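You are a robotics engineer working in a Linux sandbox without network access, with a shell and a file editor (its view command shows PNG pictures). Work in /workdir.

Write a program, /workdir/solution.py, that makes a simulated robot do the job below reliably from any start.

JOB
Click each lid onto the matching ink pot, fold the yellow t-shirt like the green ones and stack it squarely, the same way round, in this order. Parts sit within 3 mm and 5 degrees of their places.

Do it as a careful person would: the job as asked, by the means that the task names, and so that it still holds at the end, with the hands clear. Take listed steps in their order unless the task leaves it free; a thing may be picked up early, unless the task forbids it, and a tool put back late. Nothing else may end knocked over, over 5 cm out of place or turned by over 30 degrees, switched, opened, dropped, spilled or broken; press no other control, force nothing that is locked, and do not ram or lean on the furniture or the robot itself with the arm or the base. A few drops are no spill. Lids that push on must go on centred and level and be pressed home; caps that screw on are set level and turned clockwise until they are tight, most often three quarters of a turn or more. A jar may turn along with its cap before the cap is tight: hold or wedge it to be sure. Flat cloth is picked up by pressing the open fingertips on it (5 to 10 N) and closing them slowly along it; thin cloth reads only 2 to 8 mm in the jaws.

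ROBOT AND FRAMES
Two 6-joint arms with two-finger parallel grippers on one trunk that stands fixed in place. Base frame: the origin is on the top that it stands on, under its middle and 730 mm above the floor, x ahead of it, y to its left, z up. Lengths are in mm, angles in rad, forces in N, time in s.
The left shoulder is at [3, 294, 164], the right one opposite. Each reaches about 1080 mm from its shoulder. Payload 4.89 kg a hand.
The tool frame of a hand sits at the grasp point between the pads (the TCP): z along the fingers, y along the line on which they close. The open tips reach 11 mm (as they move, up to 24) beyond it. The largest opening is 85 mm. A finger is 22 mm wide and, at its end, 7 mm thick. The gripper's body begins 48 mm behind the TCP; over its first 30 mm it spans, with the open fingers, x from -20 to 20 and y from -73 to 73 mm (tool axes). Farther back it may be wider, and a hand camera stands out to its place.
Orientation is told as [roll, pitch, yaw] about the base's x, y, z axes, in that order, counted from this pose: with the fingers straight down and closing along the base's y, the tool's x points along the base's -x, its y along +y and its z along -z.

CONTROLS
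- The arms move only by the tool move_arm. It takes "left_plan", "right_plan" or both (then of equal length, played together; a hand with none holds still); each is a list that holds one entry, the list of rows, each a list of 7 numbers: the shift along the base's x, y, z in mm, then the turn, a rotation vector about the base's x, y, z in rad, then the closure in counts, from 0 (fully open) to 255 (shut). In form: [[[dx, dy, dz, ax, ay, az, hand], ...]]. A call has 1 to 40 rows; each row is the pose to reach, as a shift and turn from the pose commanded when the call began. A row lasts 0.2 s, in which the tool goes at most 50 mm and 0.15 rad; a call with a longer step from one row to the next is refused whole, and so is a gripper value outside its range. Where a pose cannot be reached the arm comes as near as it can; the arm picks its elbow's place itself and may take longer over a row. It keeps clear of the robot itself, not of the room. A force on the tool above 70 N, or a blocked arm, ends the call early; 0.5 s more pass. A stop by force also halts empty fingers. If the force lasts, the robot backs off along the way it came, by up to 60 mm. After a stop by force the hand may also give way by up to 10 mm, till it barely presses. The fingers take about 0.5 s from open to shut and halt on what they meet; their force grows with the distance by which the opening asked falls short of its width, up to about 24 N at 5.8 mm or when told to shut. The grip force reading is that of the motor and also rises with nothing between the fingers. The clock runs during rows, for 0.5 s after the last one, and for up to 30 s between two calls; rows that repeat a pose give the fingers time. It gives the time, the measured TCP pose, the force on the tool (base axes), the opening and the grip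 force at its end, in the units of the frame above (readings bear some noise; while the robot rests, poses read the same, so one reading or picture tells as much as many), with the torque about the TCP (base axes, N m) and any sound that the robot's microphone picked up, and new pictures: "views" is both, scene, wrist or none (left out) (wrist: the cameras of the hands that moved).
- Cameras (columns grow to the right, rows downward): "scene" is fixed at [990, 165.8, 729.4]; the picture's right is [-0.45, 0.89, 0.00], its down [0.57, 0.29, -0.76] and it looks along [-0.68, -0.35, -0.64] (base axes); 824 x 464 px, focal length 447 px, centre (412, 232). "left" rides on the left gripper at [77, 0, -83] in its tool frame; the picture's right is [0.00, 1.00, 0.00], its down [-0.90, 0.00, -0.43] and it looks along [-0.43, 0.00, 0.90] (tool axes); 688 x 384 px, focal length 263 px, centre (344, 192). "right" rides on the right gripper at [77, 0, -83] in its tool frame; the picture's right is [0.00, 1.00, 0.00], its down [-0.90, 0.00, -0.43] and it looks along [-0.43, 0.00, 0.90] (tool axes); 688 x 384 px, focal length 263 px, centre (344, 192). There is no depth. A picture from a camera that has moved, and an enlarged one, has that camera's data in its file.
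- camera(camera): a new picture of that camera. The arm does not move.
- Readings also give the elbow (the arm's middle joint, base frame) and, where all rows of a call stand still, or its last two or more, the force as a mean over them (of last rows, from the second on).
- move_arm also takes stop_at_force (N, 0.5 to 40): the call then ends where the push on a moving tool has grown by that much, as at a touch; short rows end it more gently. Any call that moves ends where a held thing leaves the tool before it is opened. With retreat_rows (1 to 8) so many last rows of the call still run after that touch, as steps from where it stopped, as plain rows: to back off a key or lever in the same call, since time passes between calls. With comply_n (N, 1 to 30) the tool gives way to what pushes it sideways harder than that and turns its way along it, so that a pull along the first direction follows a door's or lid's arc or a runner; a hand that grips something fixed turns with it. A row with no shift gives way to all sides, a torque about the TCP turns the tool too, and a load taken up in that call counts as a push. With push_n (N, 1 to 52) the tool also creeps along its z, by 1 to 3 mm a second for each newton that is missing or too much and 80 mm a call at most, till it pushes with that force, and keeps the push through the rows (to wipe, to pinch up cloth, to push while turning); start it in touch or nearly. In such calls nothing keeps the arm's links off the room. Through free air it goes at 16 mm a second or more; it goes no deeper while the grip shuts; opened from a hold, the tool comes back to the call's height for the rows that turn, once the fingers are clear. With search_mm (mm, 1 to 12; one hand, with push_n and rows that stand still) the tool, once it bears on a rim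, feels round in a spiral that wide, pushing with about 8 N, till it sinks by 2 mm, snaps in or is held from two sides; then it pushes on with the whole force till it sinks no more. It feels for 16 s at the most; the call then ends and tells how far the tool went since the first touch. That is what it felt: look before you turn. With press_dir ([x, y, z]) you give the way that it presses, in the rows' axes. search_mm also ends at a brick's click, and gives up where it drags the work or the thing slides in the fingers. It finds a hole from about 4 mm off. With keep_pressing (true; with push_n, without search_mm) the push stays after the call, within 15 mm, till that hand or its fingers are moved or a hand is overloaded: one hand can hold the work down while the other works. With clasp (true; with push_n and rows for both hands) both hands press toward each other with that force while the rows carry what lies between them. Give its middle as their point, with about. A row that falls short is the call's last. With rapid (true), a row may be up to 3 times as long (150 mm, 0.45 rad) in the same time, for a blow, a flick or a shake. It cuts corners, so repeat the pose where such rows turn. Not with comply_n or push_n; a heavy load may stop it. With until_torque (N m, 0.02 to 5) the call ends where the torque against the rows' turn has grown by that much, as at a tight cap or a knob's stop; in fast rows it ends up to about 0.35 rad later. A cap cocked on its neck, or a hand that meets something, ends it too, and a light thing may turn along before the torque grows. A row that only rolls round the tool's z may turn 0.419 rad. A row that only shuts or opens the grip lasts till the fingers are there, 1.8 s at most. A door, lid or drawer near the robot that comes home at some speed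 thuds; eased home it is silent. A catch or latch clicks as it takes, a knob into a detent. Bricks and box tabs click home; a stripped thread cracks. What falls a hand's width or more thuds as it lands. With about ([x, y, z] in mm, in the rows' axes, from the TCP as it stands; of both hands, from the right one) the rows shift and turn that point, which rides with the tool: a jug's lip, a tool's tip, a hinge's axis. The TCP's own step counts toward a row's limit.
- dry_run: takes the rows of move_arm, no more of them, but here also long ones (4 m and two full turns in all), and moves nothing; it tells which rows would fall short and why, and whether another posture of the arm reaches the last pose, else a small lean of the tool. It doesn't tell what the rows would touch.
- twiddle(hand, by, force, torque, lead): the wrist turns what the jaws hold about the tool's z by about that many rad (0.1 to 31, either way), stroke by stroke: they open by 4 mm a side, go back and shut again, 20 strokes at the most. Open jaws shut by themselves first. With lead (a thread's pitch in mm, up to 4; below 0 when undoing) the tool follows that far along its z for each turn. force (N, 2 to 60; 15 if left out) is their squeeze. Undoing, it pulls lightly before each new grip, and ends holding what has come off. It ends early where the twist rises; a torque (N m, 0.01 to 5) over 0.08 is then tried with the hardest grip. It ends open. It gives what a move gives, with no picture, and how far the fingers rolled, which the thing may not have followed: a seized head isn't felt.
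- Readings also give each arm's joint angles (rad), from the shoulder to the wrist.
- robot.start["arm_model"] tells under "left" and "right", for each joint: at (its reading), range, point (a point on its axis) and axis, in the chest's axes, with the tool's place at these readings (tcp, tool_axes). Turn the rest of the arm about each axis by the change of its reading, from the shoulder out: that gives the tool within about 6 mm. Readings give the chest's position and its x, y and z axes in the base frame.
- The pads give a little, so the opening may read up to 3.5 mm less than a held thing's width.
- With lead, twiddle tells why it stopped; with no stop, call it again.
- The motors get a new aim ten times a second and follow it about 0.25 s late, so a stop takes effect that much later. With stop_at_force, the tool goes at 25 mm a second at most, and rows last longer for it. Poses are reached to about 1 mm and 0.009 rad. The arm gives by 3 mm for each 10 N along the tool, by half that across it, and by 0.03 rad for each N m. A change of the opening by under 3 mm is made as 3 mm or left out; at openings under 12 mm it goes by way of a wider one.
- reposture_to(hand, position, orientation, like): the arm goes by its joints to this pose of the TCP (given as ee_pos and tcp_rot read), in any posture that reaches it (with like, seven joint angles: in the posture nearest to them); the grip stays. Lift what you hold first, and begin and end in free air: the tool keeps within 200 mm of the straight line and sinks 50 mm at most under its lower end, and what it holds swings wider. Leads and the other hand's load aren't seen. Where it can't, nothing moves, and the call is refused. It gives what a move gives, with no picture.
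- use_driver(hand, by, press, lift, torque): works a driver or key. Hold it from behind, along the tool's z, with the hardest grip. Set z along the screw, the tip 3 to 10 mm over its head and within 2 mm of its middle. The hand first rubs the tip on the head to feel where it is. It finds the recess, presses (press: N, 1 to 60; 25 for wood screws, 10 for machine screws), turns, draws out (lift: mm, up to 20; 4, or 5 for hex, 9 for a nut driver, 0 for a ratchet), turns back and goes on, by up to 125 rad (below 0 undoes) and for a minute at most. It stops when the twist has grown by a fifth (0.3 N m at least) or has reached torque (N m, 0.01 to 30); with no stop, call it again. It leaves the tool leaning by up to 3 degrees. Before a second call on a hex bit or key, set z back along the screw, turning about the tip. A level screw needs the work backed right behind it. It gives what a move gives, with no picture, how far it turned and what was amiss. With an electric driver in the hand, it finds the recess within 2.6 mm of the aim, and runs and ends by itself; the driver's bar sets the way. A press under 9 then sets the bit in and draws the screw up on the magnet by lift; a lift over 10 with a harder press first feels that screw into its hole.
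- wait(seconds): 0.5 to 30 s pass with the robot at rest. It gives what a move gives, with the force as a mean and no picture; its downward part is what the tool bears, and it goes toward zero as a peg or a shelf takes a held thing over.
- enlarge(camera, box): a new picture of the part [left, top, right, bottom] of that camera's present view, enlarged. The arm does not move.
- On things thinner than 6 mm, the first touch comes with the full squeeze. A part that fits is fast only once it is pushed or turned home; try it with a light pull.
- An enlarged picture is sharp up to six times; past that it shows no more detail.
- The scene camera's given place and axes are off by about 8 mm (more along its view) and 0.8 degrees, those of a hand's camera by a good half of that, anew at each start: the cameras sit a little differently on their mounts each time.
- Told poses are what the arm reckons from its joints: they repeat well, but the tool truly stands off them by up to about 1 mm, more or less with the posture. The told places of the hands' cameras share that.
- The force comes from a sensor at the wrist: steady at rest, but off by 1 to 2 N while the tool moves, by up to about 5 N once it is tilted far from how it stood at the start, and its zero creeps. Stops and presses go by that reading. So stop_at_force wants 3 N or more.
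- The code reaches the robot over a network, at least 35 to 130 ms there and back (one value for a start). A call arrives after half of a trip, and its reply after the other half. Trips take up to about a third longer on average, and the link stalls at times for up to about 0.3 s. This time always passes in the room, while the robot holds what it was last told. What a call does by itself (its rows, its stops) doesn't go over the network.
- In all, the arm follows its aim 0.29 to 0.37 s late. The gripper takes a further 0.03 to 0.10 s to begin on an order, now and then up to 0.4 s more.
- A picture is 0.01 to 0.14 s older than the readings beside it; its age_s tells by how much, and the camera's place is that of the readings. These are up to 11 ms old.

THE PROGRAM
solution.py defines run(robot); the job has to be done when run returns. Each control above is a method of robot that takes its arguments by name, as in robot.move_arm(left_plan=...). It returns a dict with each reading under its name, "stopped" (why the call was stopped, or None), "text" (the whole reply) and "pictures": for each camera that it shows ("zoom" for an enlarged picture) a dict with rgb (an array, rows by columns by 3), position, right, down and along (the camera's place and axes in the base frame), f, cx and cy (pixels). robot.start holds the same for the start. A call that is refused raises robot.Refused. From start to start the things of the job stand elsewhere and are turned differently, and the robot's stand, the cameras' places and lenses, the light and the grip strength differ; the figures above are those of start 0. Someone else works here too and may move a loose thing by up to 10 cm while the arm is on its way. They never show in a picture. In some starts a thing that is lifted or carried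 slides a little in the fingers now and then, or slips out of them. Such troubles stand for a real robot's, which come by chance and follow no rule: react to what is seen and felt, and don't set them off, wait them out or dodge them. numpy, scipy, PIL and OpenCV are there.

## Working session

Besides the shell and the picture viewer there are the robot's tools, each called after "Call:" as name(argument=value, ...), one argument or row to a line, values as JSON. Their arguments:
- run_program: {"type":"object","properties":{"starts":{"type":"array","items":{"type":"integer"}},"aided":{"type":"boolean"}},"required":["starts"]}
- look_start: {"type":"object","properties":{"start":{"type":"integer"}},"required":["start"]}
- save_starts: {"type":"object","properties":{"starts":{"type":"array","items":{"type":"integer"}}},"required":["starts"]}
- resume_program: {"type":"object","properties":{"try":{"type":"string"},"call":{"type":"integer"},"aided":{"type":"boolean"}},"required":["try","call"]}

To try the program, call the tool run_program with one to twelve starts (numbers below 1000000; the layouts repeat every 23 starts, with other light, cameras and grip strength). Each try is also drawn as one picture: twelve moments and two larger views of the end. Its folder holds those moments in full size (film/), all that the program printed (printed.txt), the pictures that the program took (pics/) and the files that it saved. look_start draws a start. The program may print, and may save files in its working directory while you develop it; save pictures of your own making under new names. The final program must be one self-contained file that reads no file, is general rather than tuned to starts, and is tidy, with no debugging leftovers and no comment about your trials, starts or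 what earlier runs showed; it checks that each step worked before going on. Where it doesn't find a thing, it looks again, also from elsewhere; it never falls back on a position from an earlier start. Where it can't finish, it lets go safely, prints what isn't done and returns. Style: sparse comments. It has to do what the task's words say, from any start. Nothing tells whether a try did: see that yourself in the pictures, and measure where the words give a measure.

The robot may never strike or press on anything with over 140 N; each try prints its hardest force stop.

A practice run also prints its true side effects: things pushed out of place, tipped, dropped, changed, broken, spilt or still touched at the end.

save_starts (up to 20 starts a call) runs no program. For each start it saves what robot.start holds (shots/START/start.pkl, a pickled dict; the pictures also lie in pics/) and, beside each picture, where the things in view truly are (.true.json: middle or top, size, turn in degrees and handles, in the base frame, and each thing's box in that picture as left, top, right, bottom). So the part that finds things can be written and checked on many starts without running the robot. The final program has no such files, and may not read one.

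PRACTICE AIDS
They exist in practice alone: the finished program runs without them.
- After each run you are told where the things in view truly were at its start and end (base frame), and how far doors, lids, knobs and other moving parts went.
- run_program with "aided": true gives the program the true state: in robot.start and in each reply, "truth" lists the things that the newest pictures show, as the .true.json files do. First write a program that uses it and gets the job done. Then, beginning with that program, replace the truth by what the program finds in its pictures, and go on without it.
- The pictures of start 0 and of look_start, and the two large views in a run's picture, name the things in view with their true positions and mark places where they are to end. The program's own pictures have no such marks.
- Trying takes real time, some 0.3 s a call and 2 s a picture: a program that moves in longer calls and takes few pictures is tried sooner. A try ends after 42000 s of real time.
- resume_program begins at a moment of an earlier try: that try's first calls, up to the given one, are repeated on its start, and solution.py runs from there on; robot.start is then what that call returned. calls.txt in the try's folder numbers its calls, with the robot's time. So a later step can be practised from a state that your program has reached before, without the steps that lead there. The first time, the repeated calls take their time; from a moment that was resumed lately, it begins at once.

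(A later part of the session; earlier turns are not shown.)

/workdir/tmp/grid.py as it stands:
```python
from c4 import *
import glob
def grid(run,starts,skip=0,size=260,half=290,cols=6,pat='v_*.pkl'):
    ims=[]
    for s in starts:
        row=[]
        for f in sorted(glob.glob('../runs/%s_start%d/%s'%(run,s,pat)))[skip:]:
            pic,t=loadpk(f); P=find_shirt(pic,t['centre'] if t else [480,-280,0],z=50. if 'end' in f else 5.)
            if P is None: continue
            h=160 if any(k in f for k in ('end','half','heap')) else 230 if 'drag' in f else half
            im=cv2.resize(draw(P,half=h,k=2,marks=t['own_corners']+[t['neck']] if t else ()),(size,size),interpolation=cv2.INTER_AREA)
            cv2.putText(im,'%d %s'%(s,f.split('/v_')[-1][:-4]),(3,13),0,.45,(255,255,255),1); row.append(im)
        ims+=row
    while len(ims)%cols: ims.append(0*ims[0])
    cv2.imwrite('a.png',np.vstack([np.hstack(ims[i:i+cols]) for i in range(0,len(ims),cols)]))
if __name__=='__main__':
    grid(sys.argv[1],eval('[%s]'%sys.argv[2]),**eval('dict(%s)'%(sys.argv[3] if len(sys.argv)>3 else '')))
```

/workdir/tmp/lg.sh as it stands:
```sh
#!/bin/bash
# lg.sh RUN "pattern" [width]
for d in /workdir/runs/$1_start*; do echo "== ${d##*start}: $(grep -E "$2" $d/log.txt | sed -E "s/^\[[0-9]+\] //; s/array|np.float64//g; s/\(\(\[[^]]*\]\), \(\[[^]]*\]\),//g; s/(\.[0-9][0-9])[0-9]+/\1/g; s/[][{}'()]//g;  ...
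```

Call:
run_program(
  starts=[2,4,25,9,36,12,13,8,0,3,15,1],
  aided=true,
)

```text
start 2: the program ran to its end; ended at 287 s after 107 calls; force stops 0; side effects: none; picture: runs/032_start2/film.png
truly, at the start (base frame, mm): ink pot strip middle [571.0, 111.0, 21.0], turned 107.0 degrees; green pot lid middle [486.0, 173.0, 11.0], turned 107.0 degrees; blue pot lid middle [697.0, 220.0, 11.0], turned -17.0 degrees; red pot lid middle [426.0, 154.0, 11.0], turned 107.0 degrees; purple pot lid middle [607.0, 210.0, 11.0], turned 107.0 degrees; black pot lid middle [547.0, 191.0, 11.0], turned 107.0 degrees; yellow t-shirt middle [323.0, -590.0, 33.0], its own corners (two of the hem, then the upper outer ends) [[276.0, -573.0, 1.0], [342.0, -577.0, 1.0], [409.0, -574.0, 1.0], [258.0, -628.0, 1.0]], the middle of its top edge [367.0, -587.0, 39.0], 18% lying open; inking mat middle [559.0, 151.0, 3.0], turned 107.0 degrees; folded green t-shirt middle [611.0, -579.0, 31.0], turned 93.0 degrees; folded green t-shirt middle [612.0, -584.0, 10.0], turned 90.0 degrees
truly, at the end (base frame, mm): ink pot strip middle [571.0, 111.0, 21.0], turned 107.0 degrees; green pot lid middle [486.0, 173.0, 11.0], turned 107.0 degrees; blue pot lid middle [697.0, 220.0, 11.0], turned -17.0 degrees; red pot lid middle [426.0, 154.0, 11.0], turned 107.0 degrees; purple pot lid middle [607.0, 210.0, 11.0], turned 107.0 degrees; black pot lid middle [547.0, 191.0, 11.0], turned 107.0 degrees; yellow t-shirt middle [651.0, -199.0, 10.0], its own corners (two of the hem, then the upper outer ends) [[597.0, -40.0, 2.0], [481.0, -208.0, 2.0], [650.0, -275.0, 17.0], [733.0, -42.0, 13.0]], the middle of its top edge [762.0, -294.0, 2.0], 61% lying open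; inking mat middle [559.0, 151.0, 3.0], turned 107.0 degrees; folded green t-shirt middle [611.0, -579.0, 31.0], turned 93.0 degrees; folded green t-shirt middle [612.0, -584.0, 10.0], turned 90.0 degrees

start 4: the program ran to its end; ended at 236 s after 87 calls; force stops 0; side effects: none; picture: runs/032_start4/film.png
truly, at the start (base frame, mm): ink pot strip middle [607.0, 89.0, 21.0], turned 90.0 degrees; green pot lid middle [546.0, 150.0, 11.0], turned 177.0 degrees; blue pot lid middle [763.0, 192.0, 10.0], turned -157.0 degrees; red pot lid middle [488.0, 190.0, 11.0], turned 165.0 degrees; purple pot lid middle [662.0, 162.0, 11.0], turned -152.0 degrees; black pot lid middle [606.0, 173.0, 11.0], turned 90.0 degrees; yellow t-shirt middle [362.0, -603.0, 33.0], its own corners (two of the hem, then the upper outer ends) [[317.0, -581.0, 1.0], [382.0, -592.0, 1.0], [449.0, -597.0, 1.0], [293.0, -633.0, 1.0]], the middle of its top edge [406.0, -605.0, 39.0], 18% lying open; inking mat middle [607.0, 131.0, 3.0], turned 90.0 degrees; folded green t-shirt middle [671.0, -627.0, 31.0], turned 94.0 degrees; folded green t-shirt middle [670.0, -633.0, 10.0], turned 91.0 degrees
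truly, at the end (base frame, mm): ink pot strip middle [607.0, 89.0, 21.0], turned 90.0 degrees; green pot lid middle [546.0, 150.0, 11.0], turned 177.0 degrees; blue pot lid middle [763.0, 192.0, 10.0], turned -157.0 degrees; red pot lid middle [488.0, 190.0, 11.0], turned 165.0 degrees; purple pot lid middle [662.0, 162.0, 11.0], turned -152.0 degrees; black pot lid middle [606.0, 173.0, 11.0], turned 90.0 degrees; yellow t-shirt middle [568.0, -225.0, 9.0], its own corners (two of the hem, then the upper outer ends) [[784.0, -366.0, 2.0], [494.0, -319.0, 11.0], [547.0, 31.0, 13.0], [471.0, -407.0, 1.0]], the middle of its top edge [443.0, -145.0, 2.0], 50% lying open; inking mat middle [607.0, 131.0, 3.0], turned 90.0 degrees; folded green t-shirt middle [671.0, -627.0, 31.0], turned 94.0 degrees; folded green t-shirt middle [670.0, -633.0, 10.0], turned 91.0 degrees

start 25: the program ran to its end; ended at 243 s after 92 calls; force stops 0; side effects: none; picture: runs/032_start25/film.png
truly, at the start (base frame, mm): ink pot strip middle [571.0, 111.0, 21.0], turned 107.0 degrees; green pot lid middle [486.0, 173.0, 11.0], turned 107.0 degrees; blue pot lid middle [697.0, 220.0, 11.0], turned -17.0 degrees; red pot lid middle [426.0, 154.0, 11.0], turned 107.0 degrees; purple pot lid middle [607.0, 210.0, 11.0], turned 107.0 degrees; black pot lid middle [547.0, 191.0, 11.0], turned 107.0 degrees; yellow t-shirt middle [323.0, -590.0, 33.0], its own corners (two of the hem, then the upper outer ends) [[276.0, -573.0, 1.0], [342.0, -577.0, 1.0], [409.0, -574.0, 1.0], [258.0, -628.0, 1.0]], the middle of its top edge [367.0, -587.0, 39.0], 18% lying open; inking mat middle [559.0, 151.0, 3.0], turned 107.0 degrees; folded green t-shirt middle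 [611.0, -579.0, 31.0], turned 93.0 degrees; folded green t-shirt middle [612.0, -584.0, 10.0], turned 90.0 degrees
truly, at the end (base frame, mm): ink pot strip middle [571.0, 111.0, 21.0], turned 107.0 degrees; green pot lid middle [486.0, 173.0, 11.0], turned 107.0 degrees; blue pot lid middle [697.0, 220.0, 11.0], turned -17.0 degrees; red pot lid middle [426.0, 154.0, 11.0], turned 107.0 degrees; purple pot lid middle [607.0, 210.0, 11.0], turned 107.0 degrees; black pot lid middle [547.0, 191.0, 11.0], turned 107.0 degrees; yellow t-shirt middle [549.0, -237.0, 5.0], its own corners (two of the hem, then the upper outer ends) [[507.0, -505.0, 2.0], [317.0, -326.0, 13.0], [457.0, -21.0, 11.0], [566.0, -205.0, 7.0]], the middle of its top edge [703.0, -99.0, 2.0], 76% lying open; folded green t-shirt middle [656.0, -604.0, 31.0], turned 93.0 degrees; folded green t-shirt middle [639.0, -599.0, 10.0], turned 91.0 degrees; inking mat middle [559.0, 151.0, 3.0], turned 107.0 degrees

start 9: the program ran to its end; ended at 266 s after 91 calls; force stops 0; side effects: none; picture: runs/032_start9/film.png
truly, at the start (base frame, mm): ink pot strip middle [683.0, 73.0, 21.0], turned -82.0 degrees; green pot lid middle [756.0, 159.0, 11.0], turned 53.0 degrees; blue pot lid middle [761.0, 234.0, 9.0], turned 130.0 degrees; red pot lid middle [498.0, 161.0, 11.0], turned -51.0 degrees; purple pot lid middle [670.0, 220.0, 11.0], turned -82.0 degrees; black pot lid middle [623.0, 185.0, 11.0], turned 94.0 degrees; yellow t-shirt middle [355.0, -662.0, 33.0], its own corners (two of the hem, then the upper outer ends) [[306.0, -651.0, 1.0], [371.0, -647.0, 1.0], [437.0, -636.0, 1.0], [295.0, -707.0, 1.0]], the middle of its top edge [397.0, -654.0,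 39.0], 18% lying open; inking mat middle [626.0, 143.0, 3.0], turned 94.0 degrees
truly, at the end (base frame, mm): ink pot strip middle [683.0, 73.0, 21.0], turned -82.0 degrees; green pot lid middle [756.0, 159.0, 11.0], turned 53.0 degrees; blue pot lid middle [761.0, 234.0, 9.0], turned 130.0 degrees; red pot lid middle [498.0, 161.0, 11.0], turned -51.0 degrees; purple pot lid middle [670.0, 220.0, 11.0], turned -82.0 degrees; black pot lid middle [623.0, 185.0, 11.0], turned 94.0 degrees; yellow t-shirt middle [460.0, -231.0, 5.0], its own corners (two of the hem, then the upper outer ends) [[571.0, -469.0, 18.0], [295.0, -408.0, 5.0], [248.0, -65.0, 7.0], [703.0, -168.0, 15.0]], the middle of its top edge [469.0, -64.0, 2.0], 85% lying open; folded green t-shirt middle [671.0, -594.0, 31.0], turned 95.0 degrees; folded green t-shirt middle [671.0, -599.0, 10.0], turned 92.0 degrees; inking mat middle [626.0, 143.0, 3.0], turned 94.0 degrees

start 36: the program ran to its end; ended at 335 s after 119 calls; force stops 0; side effects: none; picture: runs/032_start36/film.png
truly, at the start (base frame, mm): ink pot strip middle [527.0, 63.0, 21.0], turned 80.0 degrees; green pot lid middle [478.0, 179.0, 11.0], turned 126.0 degrees; blue pot lid middle [725.0, 151.0, 9.0], turned 110.0 degrees; red pot lid middle [410.0, 188.0, 11.0], turned -160.0 degrees; purple pot lid middle [644.0, 187.0, 11.0], turned -167.0 degrees; black pot lid middle [570.0, 181.0, 11.0], turned -73.0 degrees; yellow t-shirt middle [301.0, -618.0, 33.0], its own corners (two of the hem, then the upper outer ends) [[252.0, -607.0, 1.0], [317.0, -603.0, 1.0], [383.0, -591.0, 1.0], [241.0, -663.0, 1.0]], the middle of its top edge [343.0, -610.0, 40.0], 18% lying open; folded green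 t-shirt middle [610.0, -588.0, 31.0], turned 94.0 degrees; inking mat middle [560.0, 142.0, 3.0], turned 90.0 degrees; folded green t-shirt middle [609.0, -594.0, 10.0], turned 92.0 degrees
truly, at the end (base frame, mm): ink pot strip middle [527.0, 63.0, 21.0], turned 80.0 degrees; green pot lid middle [478.0, 179.0, 11.0], turned 126.0 degrees; blue pot lid middle [725.0, 151.0, 9.0], turned 110.0 degrees; red pot lid middle [410.0, 188.0, 11.0], turned -160.0 degrees; purple pot lid middle [644.0, 187.0, 11.0], turned -167.0 degrees; black pot lid middle [570.0, 181.0, 11.0], turned -73.0 degrees; yellow t-shirt middle [604.0, -250.0, 14.0], its own corners (two of the hem, then the upper outer ends) [[700.0, -271.0, 7.0], [691.0, -202.0, 17.0], [616.0, -267.0, 14.0], [646.0, -214.0, 14.0]], the middle of its top edge [720.0, -236.0, 11.0], 28% lying open; folded green t-shirt middle [604.0, -590.0, 31.0], turned 94.0 degrees; folded green t-shirt middle [600.0, -593.0, 10.0], turned 92.0 degrees

start 12: the program ran to its end; ended at 220 s after 71 calls; force stops 0; side effects: none; picture: runs/032_start12/film.png
truly, at the start (base frame, mm): ink pot strip middle [515.0, 108.0, 21.0], turned 90.0 degrees; green pot lid middle [450.0, 218.0, 11.0], turned -4.0 degrees; blue pot lid middle [671.0, 235.0, 8.0], turned 46.0 degrees; red pot lid middle [354.0, 183.0, 10.0], turned 52.0 degrees; purple pot lid middle [578.0, 192.0, 11.0], turned 90.0 degrees; black pot lid middle [508.0, 172.0, 11.0], turned -178.0 degrees; yellow t-shirt middle [248.0, -655.0, 33.0], its own corners (two of the hem, then the upper outer ends) [[202.0, -638.0, 1.0], [267.0, -643.0, 1.0], [334.0, -640.0, 1.0], [183.0, -691.0, 1.0]], the middle of its top edge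 [292.0, -653.0, 39.0], 18% lying open; inking mat middle [515.0, 150.0, 3.0], turned 90.0 degrees; folded green t-shirt middle [569.0, -590.0, 31.0], turned 93.0 degrees; folded green t-shirt middle [569.0, -594.0, 10.0], turned 91.0 degrees
truly, at the end (base frame, mm): ink pot strip middle [515.0, 108.0, 21.0], turned 90.0 degrees; green pot lid middle [450.0, 218.0, 11.0], turned -4.0 degrees; blue pot lid middle [671.0, 235.0, 8.0], turned 46.0 degrees; red pot lid middle [354.0, 183.0, 10.0], turned 52.0 degrees; purple pot lid middle [578.0, 192.0, 11.0], turned 90.0 degrees; black pot lid middle [508.0, 172.0, 11.0], turned -178.0 degrees; yellow t-shirt middle [435.0, -171.0, 4.0], its own corners (two of the hem, then the upper outer ends) [[195.0, -309.0, 14.0], [232.0, 0.0, 2.0], [554.0, 16.0, 7.0], [525.0, -400.0, 14.0]], the middle of its top edge [628.0, -177.0, 2.0], 91% lying open; folded green t-shirt middle [569.0, -590.0, 31.0], turned 93.0 degrees; inking mat middle [515.0, 150.0, 3.0], turned 90.0 degrees; folded green t-shirt middle [569.0, -594.0, 10.0], turned 91.0 degrees

start 13: the program ran to its end; ended at 288 s after 93 calls; force stops 0; side effects: none; picture: runs/032_start13/film.png
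truly, at the start (base frame, mm): ink pot strip middle [527.0, 63.0, 21.0], turned 80.0 degrees; green pot lid middle [478.0, 179.0, 11.0], turned 126.0 degrees; blue pot lid middle [725.0, 151.0, 9.0], turned 110.0 degrees; red pot lid middle [410.0, 188.0, 11.0], turned -160.0 degrees; purple pot lid middle [644.0, 187.0, 11.0], turned -167.0 degrees; black pot lid middle [570.0, 181.0, 11.0], turned -73.0 degrees; yellow t-shirt middle [301.0, -618.0, 33.0], its own corners (two of the hem, then the upper outer ends) [[252.0, -607.0, 1.0], [317.0, -603.0, 1.0], [383.0, -591.0, 1.0], [241.0, -663.0, 1.0]], the middle of its top edge [343.0, -610.0, 40.0], 18% lying open; folded green t-shirt middle [610.0, -588.0, 31.0], turned 94.0 degrees; inking mat middle [560.0, 142.0, 3.0], turned 90.0 degrees; folded green t-shirt middle [609.0, -594.0, 10.0], turned 92.0 degrees
truly, at the end (base frame, mm): ink pot strip middle [527.0, 63.0, 21.0], turned 80.0 degrees; green pot lid middle [478.0, 179.0, 11.0], turned 126.0 degrees; blue pot lid middle [725.0, 151.0, 9.0], turned 110.0 degrees; red pot lid middle [410.0, 188.0, 11.0], turned -160.0 degrees; purple pot lid middle [644.0, 187.0, 11.0], turned -167.0 degrees; black pot lid middle [570.0, 181.0, 11.0], turned -73.0 degrees; yellow t-shirt middle [367.0, -264.0, 7.0], its own corners (two of the hem, then the upper outer ends) [[146.0, -367.0, 2.0], [403.0, -516.0, 9.0], [609.0, -268.0, 11.0], [178.0, -111.0, 2.0]], the middle of its top edge [435.0, -115.0, 2.0], 84% lying open; folded green t-shirt middle [610.0, -588.0, 31.0], turned 94.0 degrees; folded green t-shirt middle [609.0, -594.0, 10.0], turned 92.0 degrees; inking mat middle [560.0, 142.0, 3.0], turned 90.0 degrees; fern tea towel middle [40.0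, -640.0, 22.0], its own corners [[109.0, -547.0, 7.0], [-33.0, -656.0, 5.0], [-17.0, -635.0, 69.0], [150.0, -673.0, 1.0]], 22% lying open

start 8: the program ran to its end; ended at 264 s after 95 calls; force stops 0; side effects: none; picture: runs/032_start8/film.png
truly, at the start (base frame, mm): ink pot strip middle [618.0, 74.0, 21.0], turned 94.0 degrees; green pot lid middle [551.0, 194.0, 10.0], turned -86.0 degrees; blue pot lid middle [731.0, 201.0, 11.0], turned 19.0 degrees; red pot lid middle [499.0, 133.0, 11.0], turned 46.0 degrees; purple pot lid middle [685.0, 139.0, 11.0], turned -173.0 degrees; black pot lid middle [612.0, 158.0, 11.0], turned 94.0 degrees; yellow t-shirt middle [408.0, -661.0, 33.0], its own corners (two of the hem, then the upper outer ends) [[362.0, -642.0, 1.0], [427.0, -649.0, 1.0], [494.0, -649.0, 1.0], [341.0, -695.0, 1.0]], the middle of its top edge [452.0, -661.0, 39.0], 19% lying open; folded green t-shirt middle [663.0, -575.0, 31.0], turned 92.0 degrees; folded green t-shirt middle [664.0, -580.0, 10.0], turned 90.0 degrees; inking mat middle [615.0, 116.0, 3.0], turned 94.0 degrees
truly, at the end (base frame, mm): ink pot strip middle [618.0, 74.0, 21.0], turned 94.0 degrees; green pot lid middle [551.0, 194.0, 10.0], turned -86.0 degrees; blue pot lid middle [731.0, 201.0, 11.0], turned 19.0 degrees; red pot lid middle [499.0, 133.0, 11.0], turned 46.0 degrees; purple pot lid middle [685.0, 139.0, 11.0], turned -173.0 degrees; black pot lid middle [612.0, 158.0, 11.0], turned 94.0 degrees; yellow t-shirt middle [382.0, -170.0, 4.0], its own corners (two of the hem, then the upper outer ends) [[104.0, -207.0, 4.0], [263.0, 47.0, 5.0], [588.0, -20.0, 9.0], [367.0, -428.0, 13.0]], the middle of its top edge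 [558.0, -252.0, 2.0], 94% lying open; inking mat middle [615.0, 116.0, 3.0], turned 94.0 degrees

start 0: the program ran to its end; ended at 267 s after 86 calls; force stops 0; side effects: none; picture: runs/032_start0/film.png
truly, at the start (base frame, mm): ink pot strip middle [421.0, 100.0, 21.0], turned 91.0 degrees; green pot lid middle [356.0, 183.0, 11.0], turned 91.0 degrees; blue pot lid middle [542.0, 163.0, 11.0], turned 146.0 degrees; red pot lid middle [255.0, 172.0, 9.0], turned 127.0 degrees; purple pot lid middle [482.0, 186.0, 11.0], turned 91.0 degrees; black pot lid middle [419.0, 184.0, 11.0], turned 91.0 degrees; yellow t-shirt middle [176.0, -604.0, 33.0], its own corners (two of the hem, then the upper outer ends) [[132.0, -580.0, 1.0], [196.0, -594.0, 1.0], [263.0, -602.0, 1.0], [106.0, -630.0, 1.0]], the middle of its top edge [219.0, -609.0, 40.0], 18% lying open; folded green t-shirt middle [463.0, -613.0, 31.0], turned 87.0 degrees; folded green t-shirt middle [464.0, -613.0, 10.0], turned 84.0 degrees; inking mat middle [420.0, 142.0, 3.0], turned 91.0 degrees
truly, at the end (base frame, mm): ink pot strip middle [421.0, 100.0, 21.0], turned 91.0 degrees; green pot lid middle [356.0, 183.0, 11.0], turned 91.0 degrees; blue pot lid middle [542.0, 163.0, 11.0], turned 146.0 degrees; red pot lid middle [255.0, 172.0, 9.0], turned 127.0 degrees; purple pot lid middle [482.0, 186.0, 11.0], turned 91.0 degrees; black pot lid middle [419.0, 184.0, 11.0], turned 91.0 degrees; yellow t-shirt middle [278.0, -152.0, 18.0], its own corners (two of the hem, then the upper outer ends) [[225.0, -379.0, 2.0], [191.0, -156.0, 2.0], [409.0, 80.0, 17.0], [192.0, -284.0, 1.0]], the middle of its top edge [342.0, -84.0, 2.0], 29% lying open; inking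 mat middle [420.0, 142.0, 3.0], turned 91.0 degrees

start 3: the program ran to its end; ended at 232 s after 81 calls; force stops 1, the hardest at 70 N; side effects: none; picture: runs/032_start3/film.png
truly, at the start (base frame, mm): ink pot strip middle [255.0, 85.0, 21.0], turned -92.0 degrees; green pot lid middle [324.0, 193.0, 11.0], turned -7.0 degrees; blue pot lid middle [394.0, 186.0, 11.0], turned -46.0 degrees; red pot lid middle [262.0, 172.0, 11.0], turned -152.0 degrees; purple pot lid middle [448.0, 97.0, 11.0], turned 8.0 degrees; black pot lid middle [528.0, 94.0, 11.0], turned 163.0 degrees; yellow t-shirt middle [169.0, -639.0, 33.0], its own corners (two of the hem, then the upper outer ends) [[120.0, -630.0, 1.0], [185.0, -624.0, 1.0], [251.0, -610.0, 1.0], [110.0, -686.0, 1.0]], the middle of its top edge [211.0, -630.0, 39.0], 18% lying open; folded green t-shirt middle [481.0, -642.0, 31.0], turned 92.0 degrees; folded green t-shirt middle [482.0, -646.0, 10.0], turned 89.0 degrees; inking mat middle [412.0, 135.0, 3.0], turned 89.0 degrees
truly, at the end (base frame, mm): ink pot strip middle [231.0, -38.0, 15.0], turned -127.0 degrees; green pot lid middle [325.0, 192.0, 11.0], turned -7.0 degrees; blue pot lid middle [395.0, 186.0, 11.0], turned -46.0 degrees; red pot lid middle [265.0, 174.0, 11.0], turned -151.0 degrees; purple pot lid middle [449.0, 97.0, 11.0], turned 8.0 degrees; black pot lid middle [529.0, 94.0, 11.0], turned 164.0 degrees; yellow t-shirt middle [160.0, -109.0, 30.0], its own corners (two of the hem, then the upper outer ends) [[241.0, -66.0, 46.0], [50.0, -101.0, 4.0], [262.0, -32.0, 20.0], [57.0, -156.0, 12.0]], the middle of its top edge [157.0, -105.0, 4.0], 23% lying open; inking mat middle [412.0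, 134.0, 3.0], turned 90.0 degrees

start 15: the program ran to its end; ended at 298 s after 93 calls; force stops 0; side effects: none; picture: runs/032_start15/film.png
truly, at the start (base frame, mm): ink pot strip middle [112.0, 166.0, 21.0], turned 147.0 degrees; green pot lid middle [27.0, 272.0, 11.0], turned 141.0 degrees; blue pot lid middle [205.0, 402.0, 11.0], turned 142.0 degrees; red pot lid middle [-32.0, 202.0, 9.0], turned 62.0 degrees; purple pot lid middle [212.0, 312.0, 11.0], turned 51.0 degrees; black pot lid middle [96.0, 303.0, 11.0], turned 131.0 degrees; yellow t-shirt middle [479.0, -420.0, 33.0], its own corners (two of the hem, then the upper outer ends) [[442.0, -453.0, 1.0], [477.0, -398.0, 1.0], [507.0, -338.0, 1.0], [480.0, -495.0, 1.0]], the middle of its top edge [498.0, -381.0, 39.0], 18% lying open; folded green t-shirt middle [684.0, -250.0, 31.0], turned 136.0 degrees; folded green t-shirt middle [687.0, -251.0, 10.0], turned 133.0 degrees
truly, at the end (base frame, mm): ink pot strip middle [112.0, 166.0, 21.0], turned 147.0 degrees; green pot lid middle [27.0, 272.0, 11.0], turned 141.0 degrees; blue pot lid middle [205.0, 402.0, 11.0], turned 142.0 degrees; red pot lid middle [-32.0, 202.0, 9.0], turned 62.0 degrees; purple pot lid middle [212.0, 312.0, 11.0], turned 51.0 degrees; black pot lid middle [96.0, 303.0, 11.0], turned 131.0 degrees; yellow t-shirt middle [320.0, -94.0, 4.0], its own corners (two of the hem, then the upper outer ends) [[344.0, -359.0, 13.0], [90.0, -208.0, 7.0], [251.0, 99.0, 15.0], [570.0, -117.0, 11.0]], the middle of its top edge [401.0, 70.0, 2.0], 90% lying open; folded green t-shirt middle [688.0, -276.0, 31.0], turned 128.0 degrees; folded green t-shirt middle [688.0, -261.0, 10.0],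 turned 131.0 degrees; inking mat middle [124.0, 271.0, 3.0], turned 131.0 degrees

start 1: the program ran to its end; ended at 257 s after 94 calls; force stops 0; side effects: none; picture: runs/032_start1/film.png
truly, at the start (base frame, mm): ink pot strip middle [530.0, 91.0, 21.0], turned 93.0 degrees; green pot lid middle [462.0, 211.0, 10.0], turned -52.0 degrees; blue pot lid middle [652.0, 180.0, 11.0], turned 93.0 degrees; red pot lid middle [373.0, 165.0, 11.0], turned -83.0 degrees; purple pot lid middle [589.0, 178.0, 11.0], turned 93.0 degrees; black pot lid middle [531.0, 165.0, 11.0], turned 26.0 degrees; yellow t-shirt middle [280.0, -581.0, 33.0], its own corners (two of the hem, then the upper outer ends) [[230.0, -579.0, 1.0], [294.0, -563.0, 1.0], [357.0, -540.0, 1.0], [229.0, -636.0, 1.0]], the middle of its top edge [321.0, -566.0, 40.0], 19% lying open; inking mat middle [528.0, 133.0, 3.0], turned 93.0 degrees; folded green t-shirt middle [564.0, -623.0, 31.0], turned 83.0 degrees; folded green t-shirt middle [566.0, -620.0, 10.0], turned 81.0 degrees
truly, at the end (base frame, mm): ink pot strip middle [530.0, 91.0, 21.0], turned 93.0 degrees; green pot lid middle [462.0, 211.0, 10.0], turned -52.0 degrees; blue pot lid middle [652.0, 180.0, 11.0], turned 93.0 degrees; red pot lid middle [373.0, 165.0, 11.0], turned -83.0 degrees; purple pot lid middle [589.0, 178.0, 11.0], turned 93.0 degrees; black pot lid middle [531.0, 165.0, 11.0], turned 26.0 degrees; yellow t-shirt middle [467.0, -200.0, 8.0], its own corners (two of the hem, then the upper outer ends) [[309.0, -5.0, 22.0], [259.0, -295.0, 21.0], [509.0, -414.0, 8.0], [520.0, -28.0, 1.0]], the middle of its top edge [644.0, -228.0, 10.0], 77% lying open; inking mat middle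 [528.0, 133.0, 3.0], turned 93.0 degrees; fern tea towel middle [-10.0, -640.0, 22.0], its own corners [[59.0, -547.0, 7.0], [-83.0, -656.0, 5.0], [-67.0, -635.0, 69.0], [100.0, -673.0, 1.0]], 22% lying open
```

```bash
cd /workdir/tmp; ./lg.sh 032 "body|span|draw|forward|pair|Unfin|Error" 520; python grid.py 032 2,4,25,9 "skip=0,cols=8,size=200"
```

```text
== 0: body 0.43 999 0.0 95 26304.0 -146.7 -761.8 -140;body 0.69 999 0.0 39 41404.0 -58.1 -351. 156;pair cuff2:41, cuff3:41 apart 315;span 435.34 450;draw 260.0 110.9 133. ;body 0.74 999 260.0 231 65228.0 622.5 -264.1 -16;pair cuff2:10, hem0:2 apart 425;span 520.81 380;move False  396.3, 16.1, 228.3, 4.0, -1.2, -1.8, 1.2,  121.3, -419.6, 243.5, 5.5, 0.3, 2.4, 1.9 "right hand out of reach, approached as far as the arm can: row 11 row 11: the arm would meet the robots body; short by 21.0 mm and 0.01 rad";body 0.56 999 0.0 4
== 1: body 0.43 999 0.0 92 26248.0 49.7 -854.6 -116;body 0.68 999 0.0 60 41476.0 6.6 -358.9 164;pair cuff2:14, cuff3:40 apart 341;span 459.47 450;draw 260.0 90. 130.1;body 0.78 999 0.0 108 59424.0 716.1 -258.5 -16;pair cuff2:87, cuff3:42 apart 386;span 402.41 380;body 0.87 243 0.0 298 67984.0 662. -487.7 -56;span 354.02 284;body 0.67 999 0.0 224 68500.0 655.1 -81.6 36;pair cuff2:11, cuff3:16 apart 423;span 497.88 380;move False  423.7, -529.6, 53.8, 3.8, -1.1, 2.8, -0.1,  137.1, -133.1, 65.5, 3.8, 1. , -0.4, 0.9 "left ha
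== 12: body 0.43 999 0.0 201 26924.0 -60.1 -446.7 136;body 0.64 999 0.0 48 41352.0 -39.8 -457.1 172;pair cuff2:18, cuff3:42 apart 336;span 461.53 450;draw 260.0 189.7 208.4;body 0.98 23 0.0 456 136056.0 643.3 -227. -9;draw 60.84 407.4 405.1;body 0.99 23 0.0 459 135132.0 595.7 -218.1 -8;draw 61.25 410.3 411.1;body 1.0 22 0.0 462 135840.0 531.4 -192.3 -5;draw 59.06 405.7 415.6;forward 59.06;body 1.0 32 0.0 452 138960.0 574.3 -192.8 -6;draw 78.85 410.4 411.6;forward 78.85; body = S.spread; raise Unfinished"the shirt could no
== 13: body 0.43 999 0.0 200 27068.0 -33.6 -453.8 144;body 0.65 999 0.0 49 42232.0 12.2 -412.4 168;pair cuff2:14, cuff3:43 apart 342;span 455.51 450;draw 260.0 122.7 130.7;body 0.74 999 0.0 453 56188.0 79.6 -204.6 176;pair cuff2:93, hem0:10 apart 340;span 355.01 380;body 0.67 999 0.0 21 40432.0 158.2 -111. 148;pair cuff2:21, hem0:16 apart 402;span 505.48 380;body 0.6 999 0.0 439 45528.0 -68. 212.9 144;pair cuff2:11, hem0:14 apart 357;span 496.13 380;body 0.71 999 0.0 331 45056.0 486.1 -353.5 -40;pair cuff2:22, hem1:19 apa
== 15: body 0.42 999 0.0 195 25144.0 167.8 -609.2 155;body 0.66 999 0.0 38 40940.0 136.6 -326. 139;pair cuff2:41, cuff3:45 apart 343;span 441.69 450;draw 260.0 103.6 147. ;body 0.79 999 916.0 197 61472.0 588.9 97.1 3;pair cuff2:16, hem0:12 apart 420;span 440.83 380;body 0.74 999 0.0 232 66684.0 720.3 -305.3 -61;pair hem1:4, hem0:18 apart 300;span 309.16 380;body 0.88 196 864.0 290 80732.0 108.8 -16.1 112;span 290.71 284;body 0.99 11 0.0 420 134780.0 454. 91.2 13; body = S.spread; raise Unfinished"the shirt could not be sp
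== 2: body 0.43 999 0.0 199 27152.0 12.3 -385.4 136;body 0.69 999 0.0 329 39256.0 51.2 -348.6 160;pair cuff2:10, cuff3:43 apart 326;span 460.25 450;draw 260.0 124.7 140.7;body 0.84 269 0.0 226 64136.0 733.5 -48.7 26;pair cuff2:8, hem0:3 apart 433;span 503.39 380;body 0.63 999 0.0 367 35208.0 521.8 -306.5 -44;pair cuff2:126, hem0:46 apart 340;span 384.17 380;body 0.86 255 0.0 227 78812.0 -6.9 -242.8 162;pair cuff3:32, hem0:55 apart 323;body 0.81 322 0.0 173 69380.0 77. -95.8 148;pair cuff3:19, cuff2:147 apart 330;span 347
== 25: body 0.43 999 0.0 103 27336.0 33.4 -788.8 -132;body 0.64 999 0.0 335 41252.0 40.8 -357.8 164;pair cuff2:21, cuff3:39 apart 352;span 459.92 450;draw 260.0 102.2 108. ;body 0.73 999 0.0 457 54712.0 66.4 -168.7 176;pair hem1:128, cuff3:34 apart 399;span 410.80 380;body 0.66 999 12.0 252 58024.0 173.7 -78. 152;pair hem0:9, cuff3:20 apart 265;span 329.01 380;body 0.91 50 2248.0 469 124360.0 214.3 -429. -132;span 303.68 284;body 0.71 999 0.0 428 120656.0 485.6 -481.5 -76;pair cuff2:188, hem0:6 apart 429;span 466.95 380; 
== 3: body 0.43 999 0.0 194 26296.0 -172.8 -508.4 148;body 0.66 999 0.0 63 41500.0 -87.1 -408.7 164;pair cuff2:18, cuff3:38 apart 334;span 446.29 450;draw 260.0 116.5 158.8;body 0.83 303 44.0 200 59804.0 528.3 -12.2 37;pair cuff2:12, hem0:6 apart 421;span 508.64 380;body 0.56 999 0.0 443 36188.0 -191.4 194.9 152;pair cuff2:49, hem0:17 apart 452;span 479.50 380;body 0.64 999 0.0 371 34820.0 -141.5 170.5 148;pair cuff2:69, cuff3:69 apart 304;body 0.47 999 0.0 240 27972.0 213.7 -505.1 -68; body = S.spread; raise Unfinished"
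== 36: body 0.43 999 0.0 113 28000.0 61.2 -881.5 -120;body 0.68 999 0.0 79 42204.0 16.9 -431.3 172;pair cuff2:21, cuff3:46 apart 332;span 458.68 450;draw 260.0 207.5 229.2;body 0.99 31 0.0 456 137716.0 686.6 -242.9 0;draw 77.16 416.1 397.9;forward 77.16;body 1.0 19 0.0 456 144664.0 737.9 -235.2 2;
== 4: body 0.43 999 0.0 200 27364.0 75.8 -385. 132;body 0.66 999 0.0 308 40604.0 64.8 -394.1 168;pair cuff2:11, cuff3:46 apart 337;span 464.03 450;draw 260.0 99.7 133.7;body 0.8 308 16.0 235 65040.0 717.4 13.1 48;pair cuff2:15, hem0:9 apart 436;span 414.40 380;body 0.64 999 0.0 138 67912.0 600.8 61.5 92;pair hem0:20, cuff3:19 apart 323;body 0.64 999 0.0 174 66536.0 598.5 66.3 92;pair cuff2:9, hem0:19 apart 484;span 519.65 450;body 0.71 999 0.0 62 53496.0 416.4 -140.8 -180;pair cuff2:12, hem0:10 apart 493;span 418.56 380;
== 8: body 0.42 999 0.0 93 25904.0 103.8 -843.6 -136;body 0.59 999 0.0 296 38560.0 68.4 -538.7 -172;pair cuff2:15, cuff3:41 apart 316;span 444.24 450;draw 260.0 86.7 86.7;body 0.71 999 0.0 441 51896.0 102.5 -231.8 -176;pair cuff2:3, hem0:2 apart 398;span 457.18 380;body 0.64 999 0.0 208 74092.0 820. -192.4 24;pair cuff3:10, hem0:10 apart 324;span 357.63 380;body 0.7 999 0.0 407 116888.0 267.3 -91.2 144;pair cuff2:3, cuff3:9 apart 457;span 457.16 380;body 0.99 92 0.0 482 113416.0 714.3 -396.4 -31;draw 199.54 411.3 397.3; 
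== 9: body 0.42 999 0.0 192 24592.0 19.9 -512.5 144;body 0.63 999 0.0 316 39000.0 759.6 -578.9 -12;pair cuff2:23, cuff3:32 apart 322;span 450.46 450;draw 260.0 77.7 77.7;body 0.7 999 448.0 449 58096.0 122. -183.9 172;pair hem1:127, cuff3:57 apart 370;span 379.61 380;body 0.91 233 0.0 302 66380.0 875.9 -122.7 8;draw 481.29 397.9 401.8;forward 179.74;body 0.85 235 0.0 214 57952.0 1040.3 -94.9 8;pair cuff2:20, hem0:12 apart 303;span 509.08 380;body 0.68 999 216.0 247 83404.0 229.9 -96.9 148;pair cuff3:16, hem0:17 apart 319;
```

View /workdir/tmp/a.png

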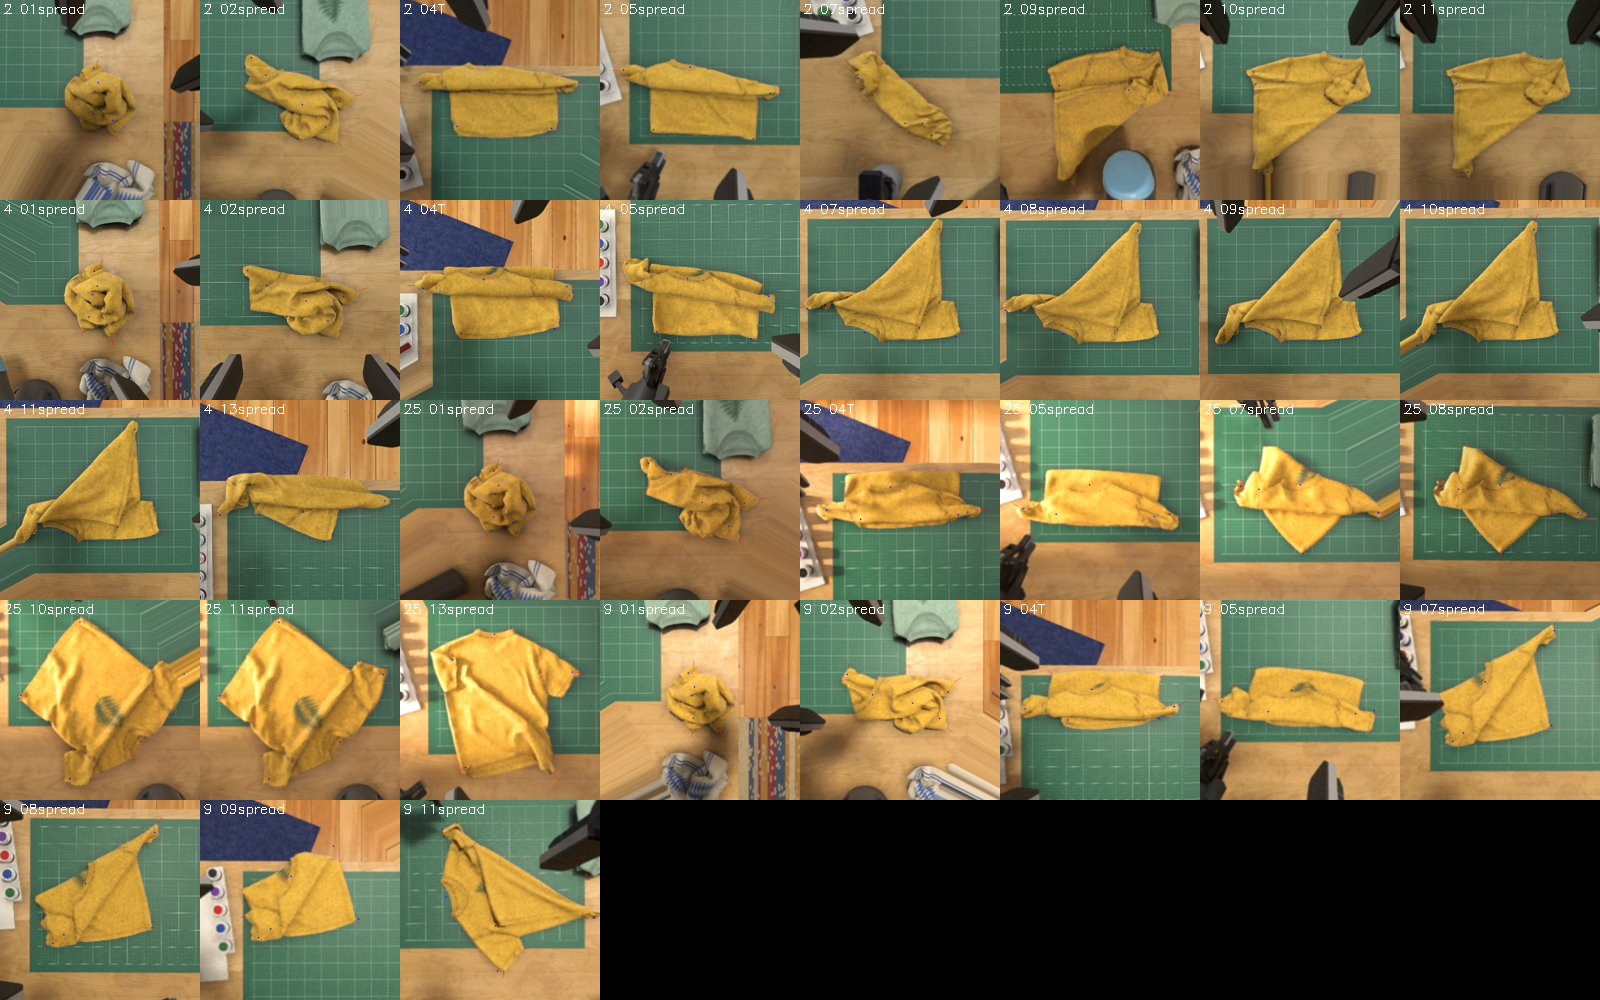

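```bash
cd /workdir/tmp; grep -v "^\[[0-9]*\] look" ../runs/032_start36/log.txt | sed -n '12,80p' | sed -E "s/array|np.float64//g; s/(\.[0-9])[0-9]+/\1/g; s/[][{}'()]//g; s/ +/ /g" | cut -c1-230; python grid.py 032 36,12 "skip=2,cols=5,size=300"
```

```text
440 move True left: 409.3, -69.1, 356.7, 4.0, -0.2, 0.1, 0.4, right: 408.1, -369.3, 355.9, 4.5, 0.1, -1.4, -0.4 
520 move False left: 409.7, 10.3, 356.3, 4.0, -1.2, -1.4, 0.1, right: 408.7, -448.4, 356.1, 4.5, 0. , 1.2, 0. "stopped in row 19 right hand: the force on the tool changed by as much as was asked; the commanded pose now lies on the
520 span 458.6 450
566 move True left: 520.8, 6.1, 273.1, 4.0, -0.2, -1.2, 0.4, right: 517.4, -446.5, 270.9, 4.5, -0.7, 0.8, 0.3 
657 move True left: 721.1, 4.4, 14.9, 4.0, -1. , -0.3, 1.4, right: 717.6, -447.8, 12.8, 4.0, -0.5, 0.8, 0.7 
675 draw 260.0 207.5 229.2
675 ready 3.8
793 pinch right: 1. , 0. , 0.3, -0.5, 545.9, -367.5, 1.9, 3.2, left: 1. , 0. , 0.3, 0.5, 526.3, -119. , 3.3, 2.8 
860 move True right: 274.2, -373.9, 9.4, 3.2, -0.2, 0.1, 1.1, left: 276.5, -120.1, 8.9, 2.8, 2. , -1.3, -0.6 
879 body 0.9 31 0.0 456 137716.0 686.6 -242.9 0
879 draw 77.1 416.1 397.9
879 ready inf
879 forward 77.1
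879 ready 1.0
1015 pinch right: 0. , 0. , 0.3, 1. , 618.7, -353.3, 1.8, 2.5, left: 1. , 0. , -0.6, 0.5, 638.1, -132. , 1.9, 2.5 
1051 move True right: 694.7, -347.9, 8.6, 2.5, -0.7, -0.9, 0.8, left: 713. , -137.3, 8.5, 2.5, -0.9, -0.6, 0.8 
1068 body 1.0 19 0.0 456 144664.0 737.9 -235.2 2
1068 ready 0.7
1129 pinch right: 1. , 0. , 0.3, 1. , 638.3, -43.9, 2.5, 3.2, left: 0. , 0. , 0.3, 1. , 334.2, -121.8, 2. , 2.8 
1220 move True right: 636.8, -241.5, 12.1, 3.2, -0.4, -0.6, 0.5, left: 329.6, -176.8, 11.3, 2.8, -0.9, 2. , 0. 
1266 ready 1.1
1427 pinch right: 0., 0., 0., 1., 640.1, -445.3, 2.1, 2.5, left: 0. , -0.3, -0.3, 1. , 322.6, -381.9, 3. , 3.2 
1510 move True right: 634.3, -220.6, 16.4, 2.5, -0.6, 0.4, 0.8, left: 320.5, -297.4, 11. , 2.8, -0.9, -0.4, 0.9 
1554 strip 441.7 180.0 1: 437.4, -1: 430.1
1554 ready 2.6
1621 pinch right: 1. , 0. , -0.3, 1. , 324. , -321.1, 4.3, 3.5, left: 0. , 0.6, 0.6, 0.5, 329.9, -188.3, 4.5, 2.0 
1722 move True right: 685.5, -311.5, 25.9, 3.5, -1.3, -0.4, 1.4, left: 685.2, -184.8, 26.5, 2.0, -0.5, 0.1, 0.6 
1770 bundle 238.9 178.1
1773 pile 611.3, -592.5, 3.6, 220, 183, 0.0 609.0, -590.0, 3.0, 609.0, -594.0, 1.0
1778 moves 5.9 -89.8, -5.6, -0. , -7.5, 119.8, 0. 
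1792 shove right True -89.8 -5.6 -0. 0.5 0.3 1.1 
1808 shove right True -7.5 119.8 0. -0.2 -1.5 -0.4 
1812 pile 521.4, -479.7, 3.3, 222, 181, 0.0 515.0, -482.0, 3.0, 515.0, -484.0, 0.0
1812 ready inf
1825 bundle 202.1 156.2
1826 truth brushed corners 300.0, 226.0, 328.0, 15.0, 144.0, 5.0, 133.0, 195.0 neck 234.9 217.6 top 50.0 515.0, -482.0, 3.0, 515.0, -484.0, 0.0
1870 shove right True 6.7 -117.5 -0. -0.7 1.1 0.3 
1883 shove right True 83.2 4.7 0. -0.3 -0.5 -0.6 
1899 bundle 201.8 156.4
1900 truth home corners 410.0, 150.0, 441.0, -60.0, 258.0, -73.0, 243.0, 116.0 neck 345. 140.4 top 49.0 604.0, -590.0, 4.0, 600.0, -593.0, 2.0
1901 end t=335
```

View /workdir/tmp/a.png

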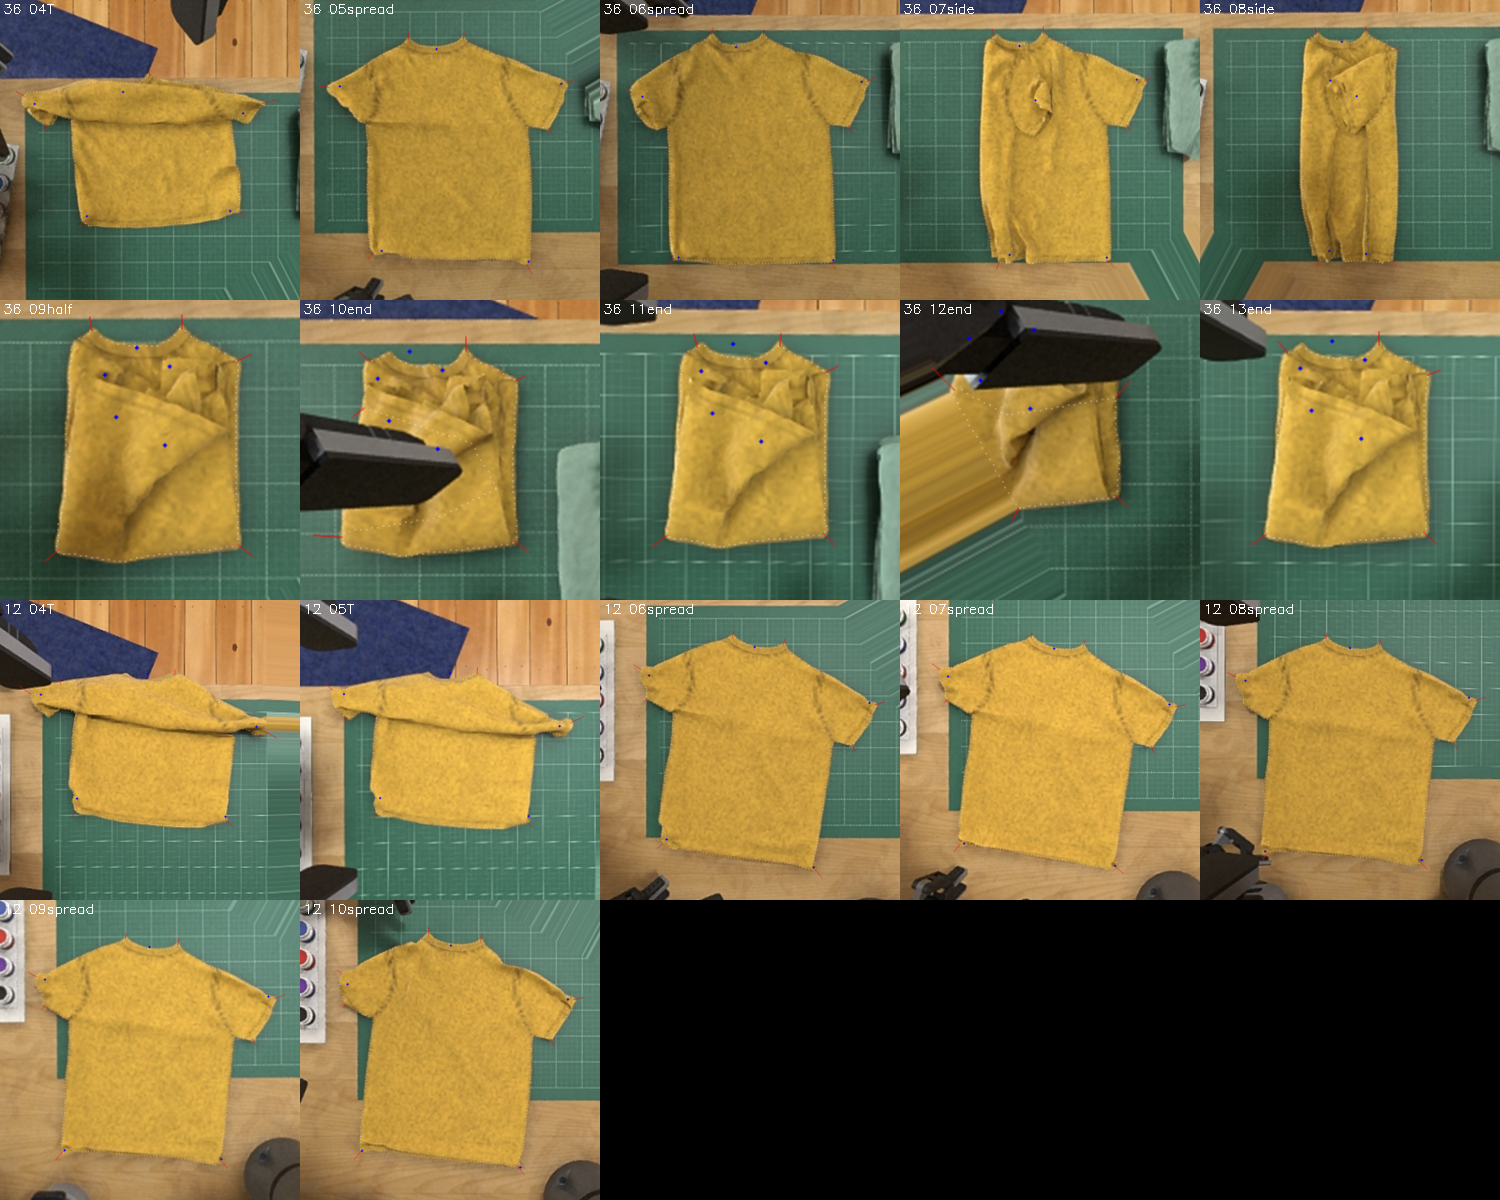

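```bash
cd /workdir/tmp; cat c4.py | head -40; python grid.py 032 36 "skip=4,cols=4,size=480,half=250,pat='v_0*.pkl'"; python - <<'E'
import cv2
a=cv2.imread('/workdir/tmp/a.png'); print(a.shape)
E
```

```text
from c1 import *
import time
def loadpk(f):
    pic,T=pickle.load(open(f,'rb'))
    pic=corrected({a:(np.array(b) if isinstance(b,list) else b) for a,b in pic.items()},np.zeros(8))
    return pic,([x for x in (T if isinstance(T,list) else [T]) if x and 'yellow' in x['name']] or [None])[0]
def draw(P,half=170,k=2,marks=(),centre=None):
    im=np.ascontiguousarray(P.rgb[...,::-1]); im=cv2.resize(im,None,fx=k,fy=k,interpolation=cv2.INTER_CUBIC)
    px=lambda p: tuple((((np.array(p)[:2]-P.grid[0,0,:2])/CELL+.5)*k)[::-1].astype(int).tolist())
    for p in P.outline[::3]: cv2.circle(im,px(p),0,(255,255,255),-1)
    for p,d,s in P.tips(): cv2.line(im,px(p),px(p+d*s*100),(0,0,255),1)
    for p in marks: cv2.circle(im,px(p),2,(255,0,0),-1)
    n=int(2*half/CELL*k)
    return cv2.getRectSubPix(im,(n,n),tuple(map(float,px(P.middle if centre is None else centre))))[::-1,::-1].copy()
if __name__=='__main__':
    ims=[]
    for s in (1,2,4,12,8,13,17,19):
        pic,t=loadpk('/workdir/runs/008_start%d/v0.pkl'%s); t0=time.time()
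        P=find_shirt(pic,t['centre']); ims.append(draw(P,marks=t['own_corners']))
        print(s,P.area,P.middle-t['centre'],[round(x[2],2) for x in P.tips()],round(time.time()-t0,2))
    cv2.imwrite('a.png',np.vstack([np.hstack(ims[:4]),np.hstack(ims[4:])]))
(480, 1920, 3)
```

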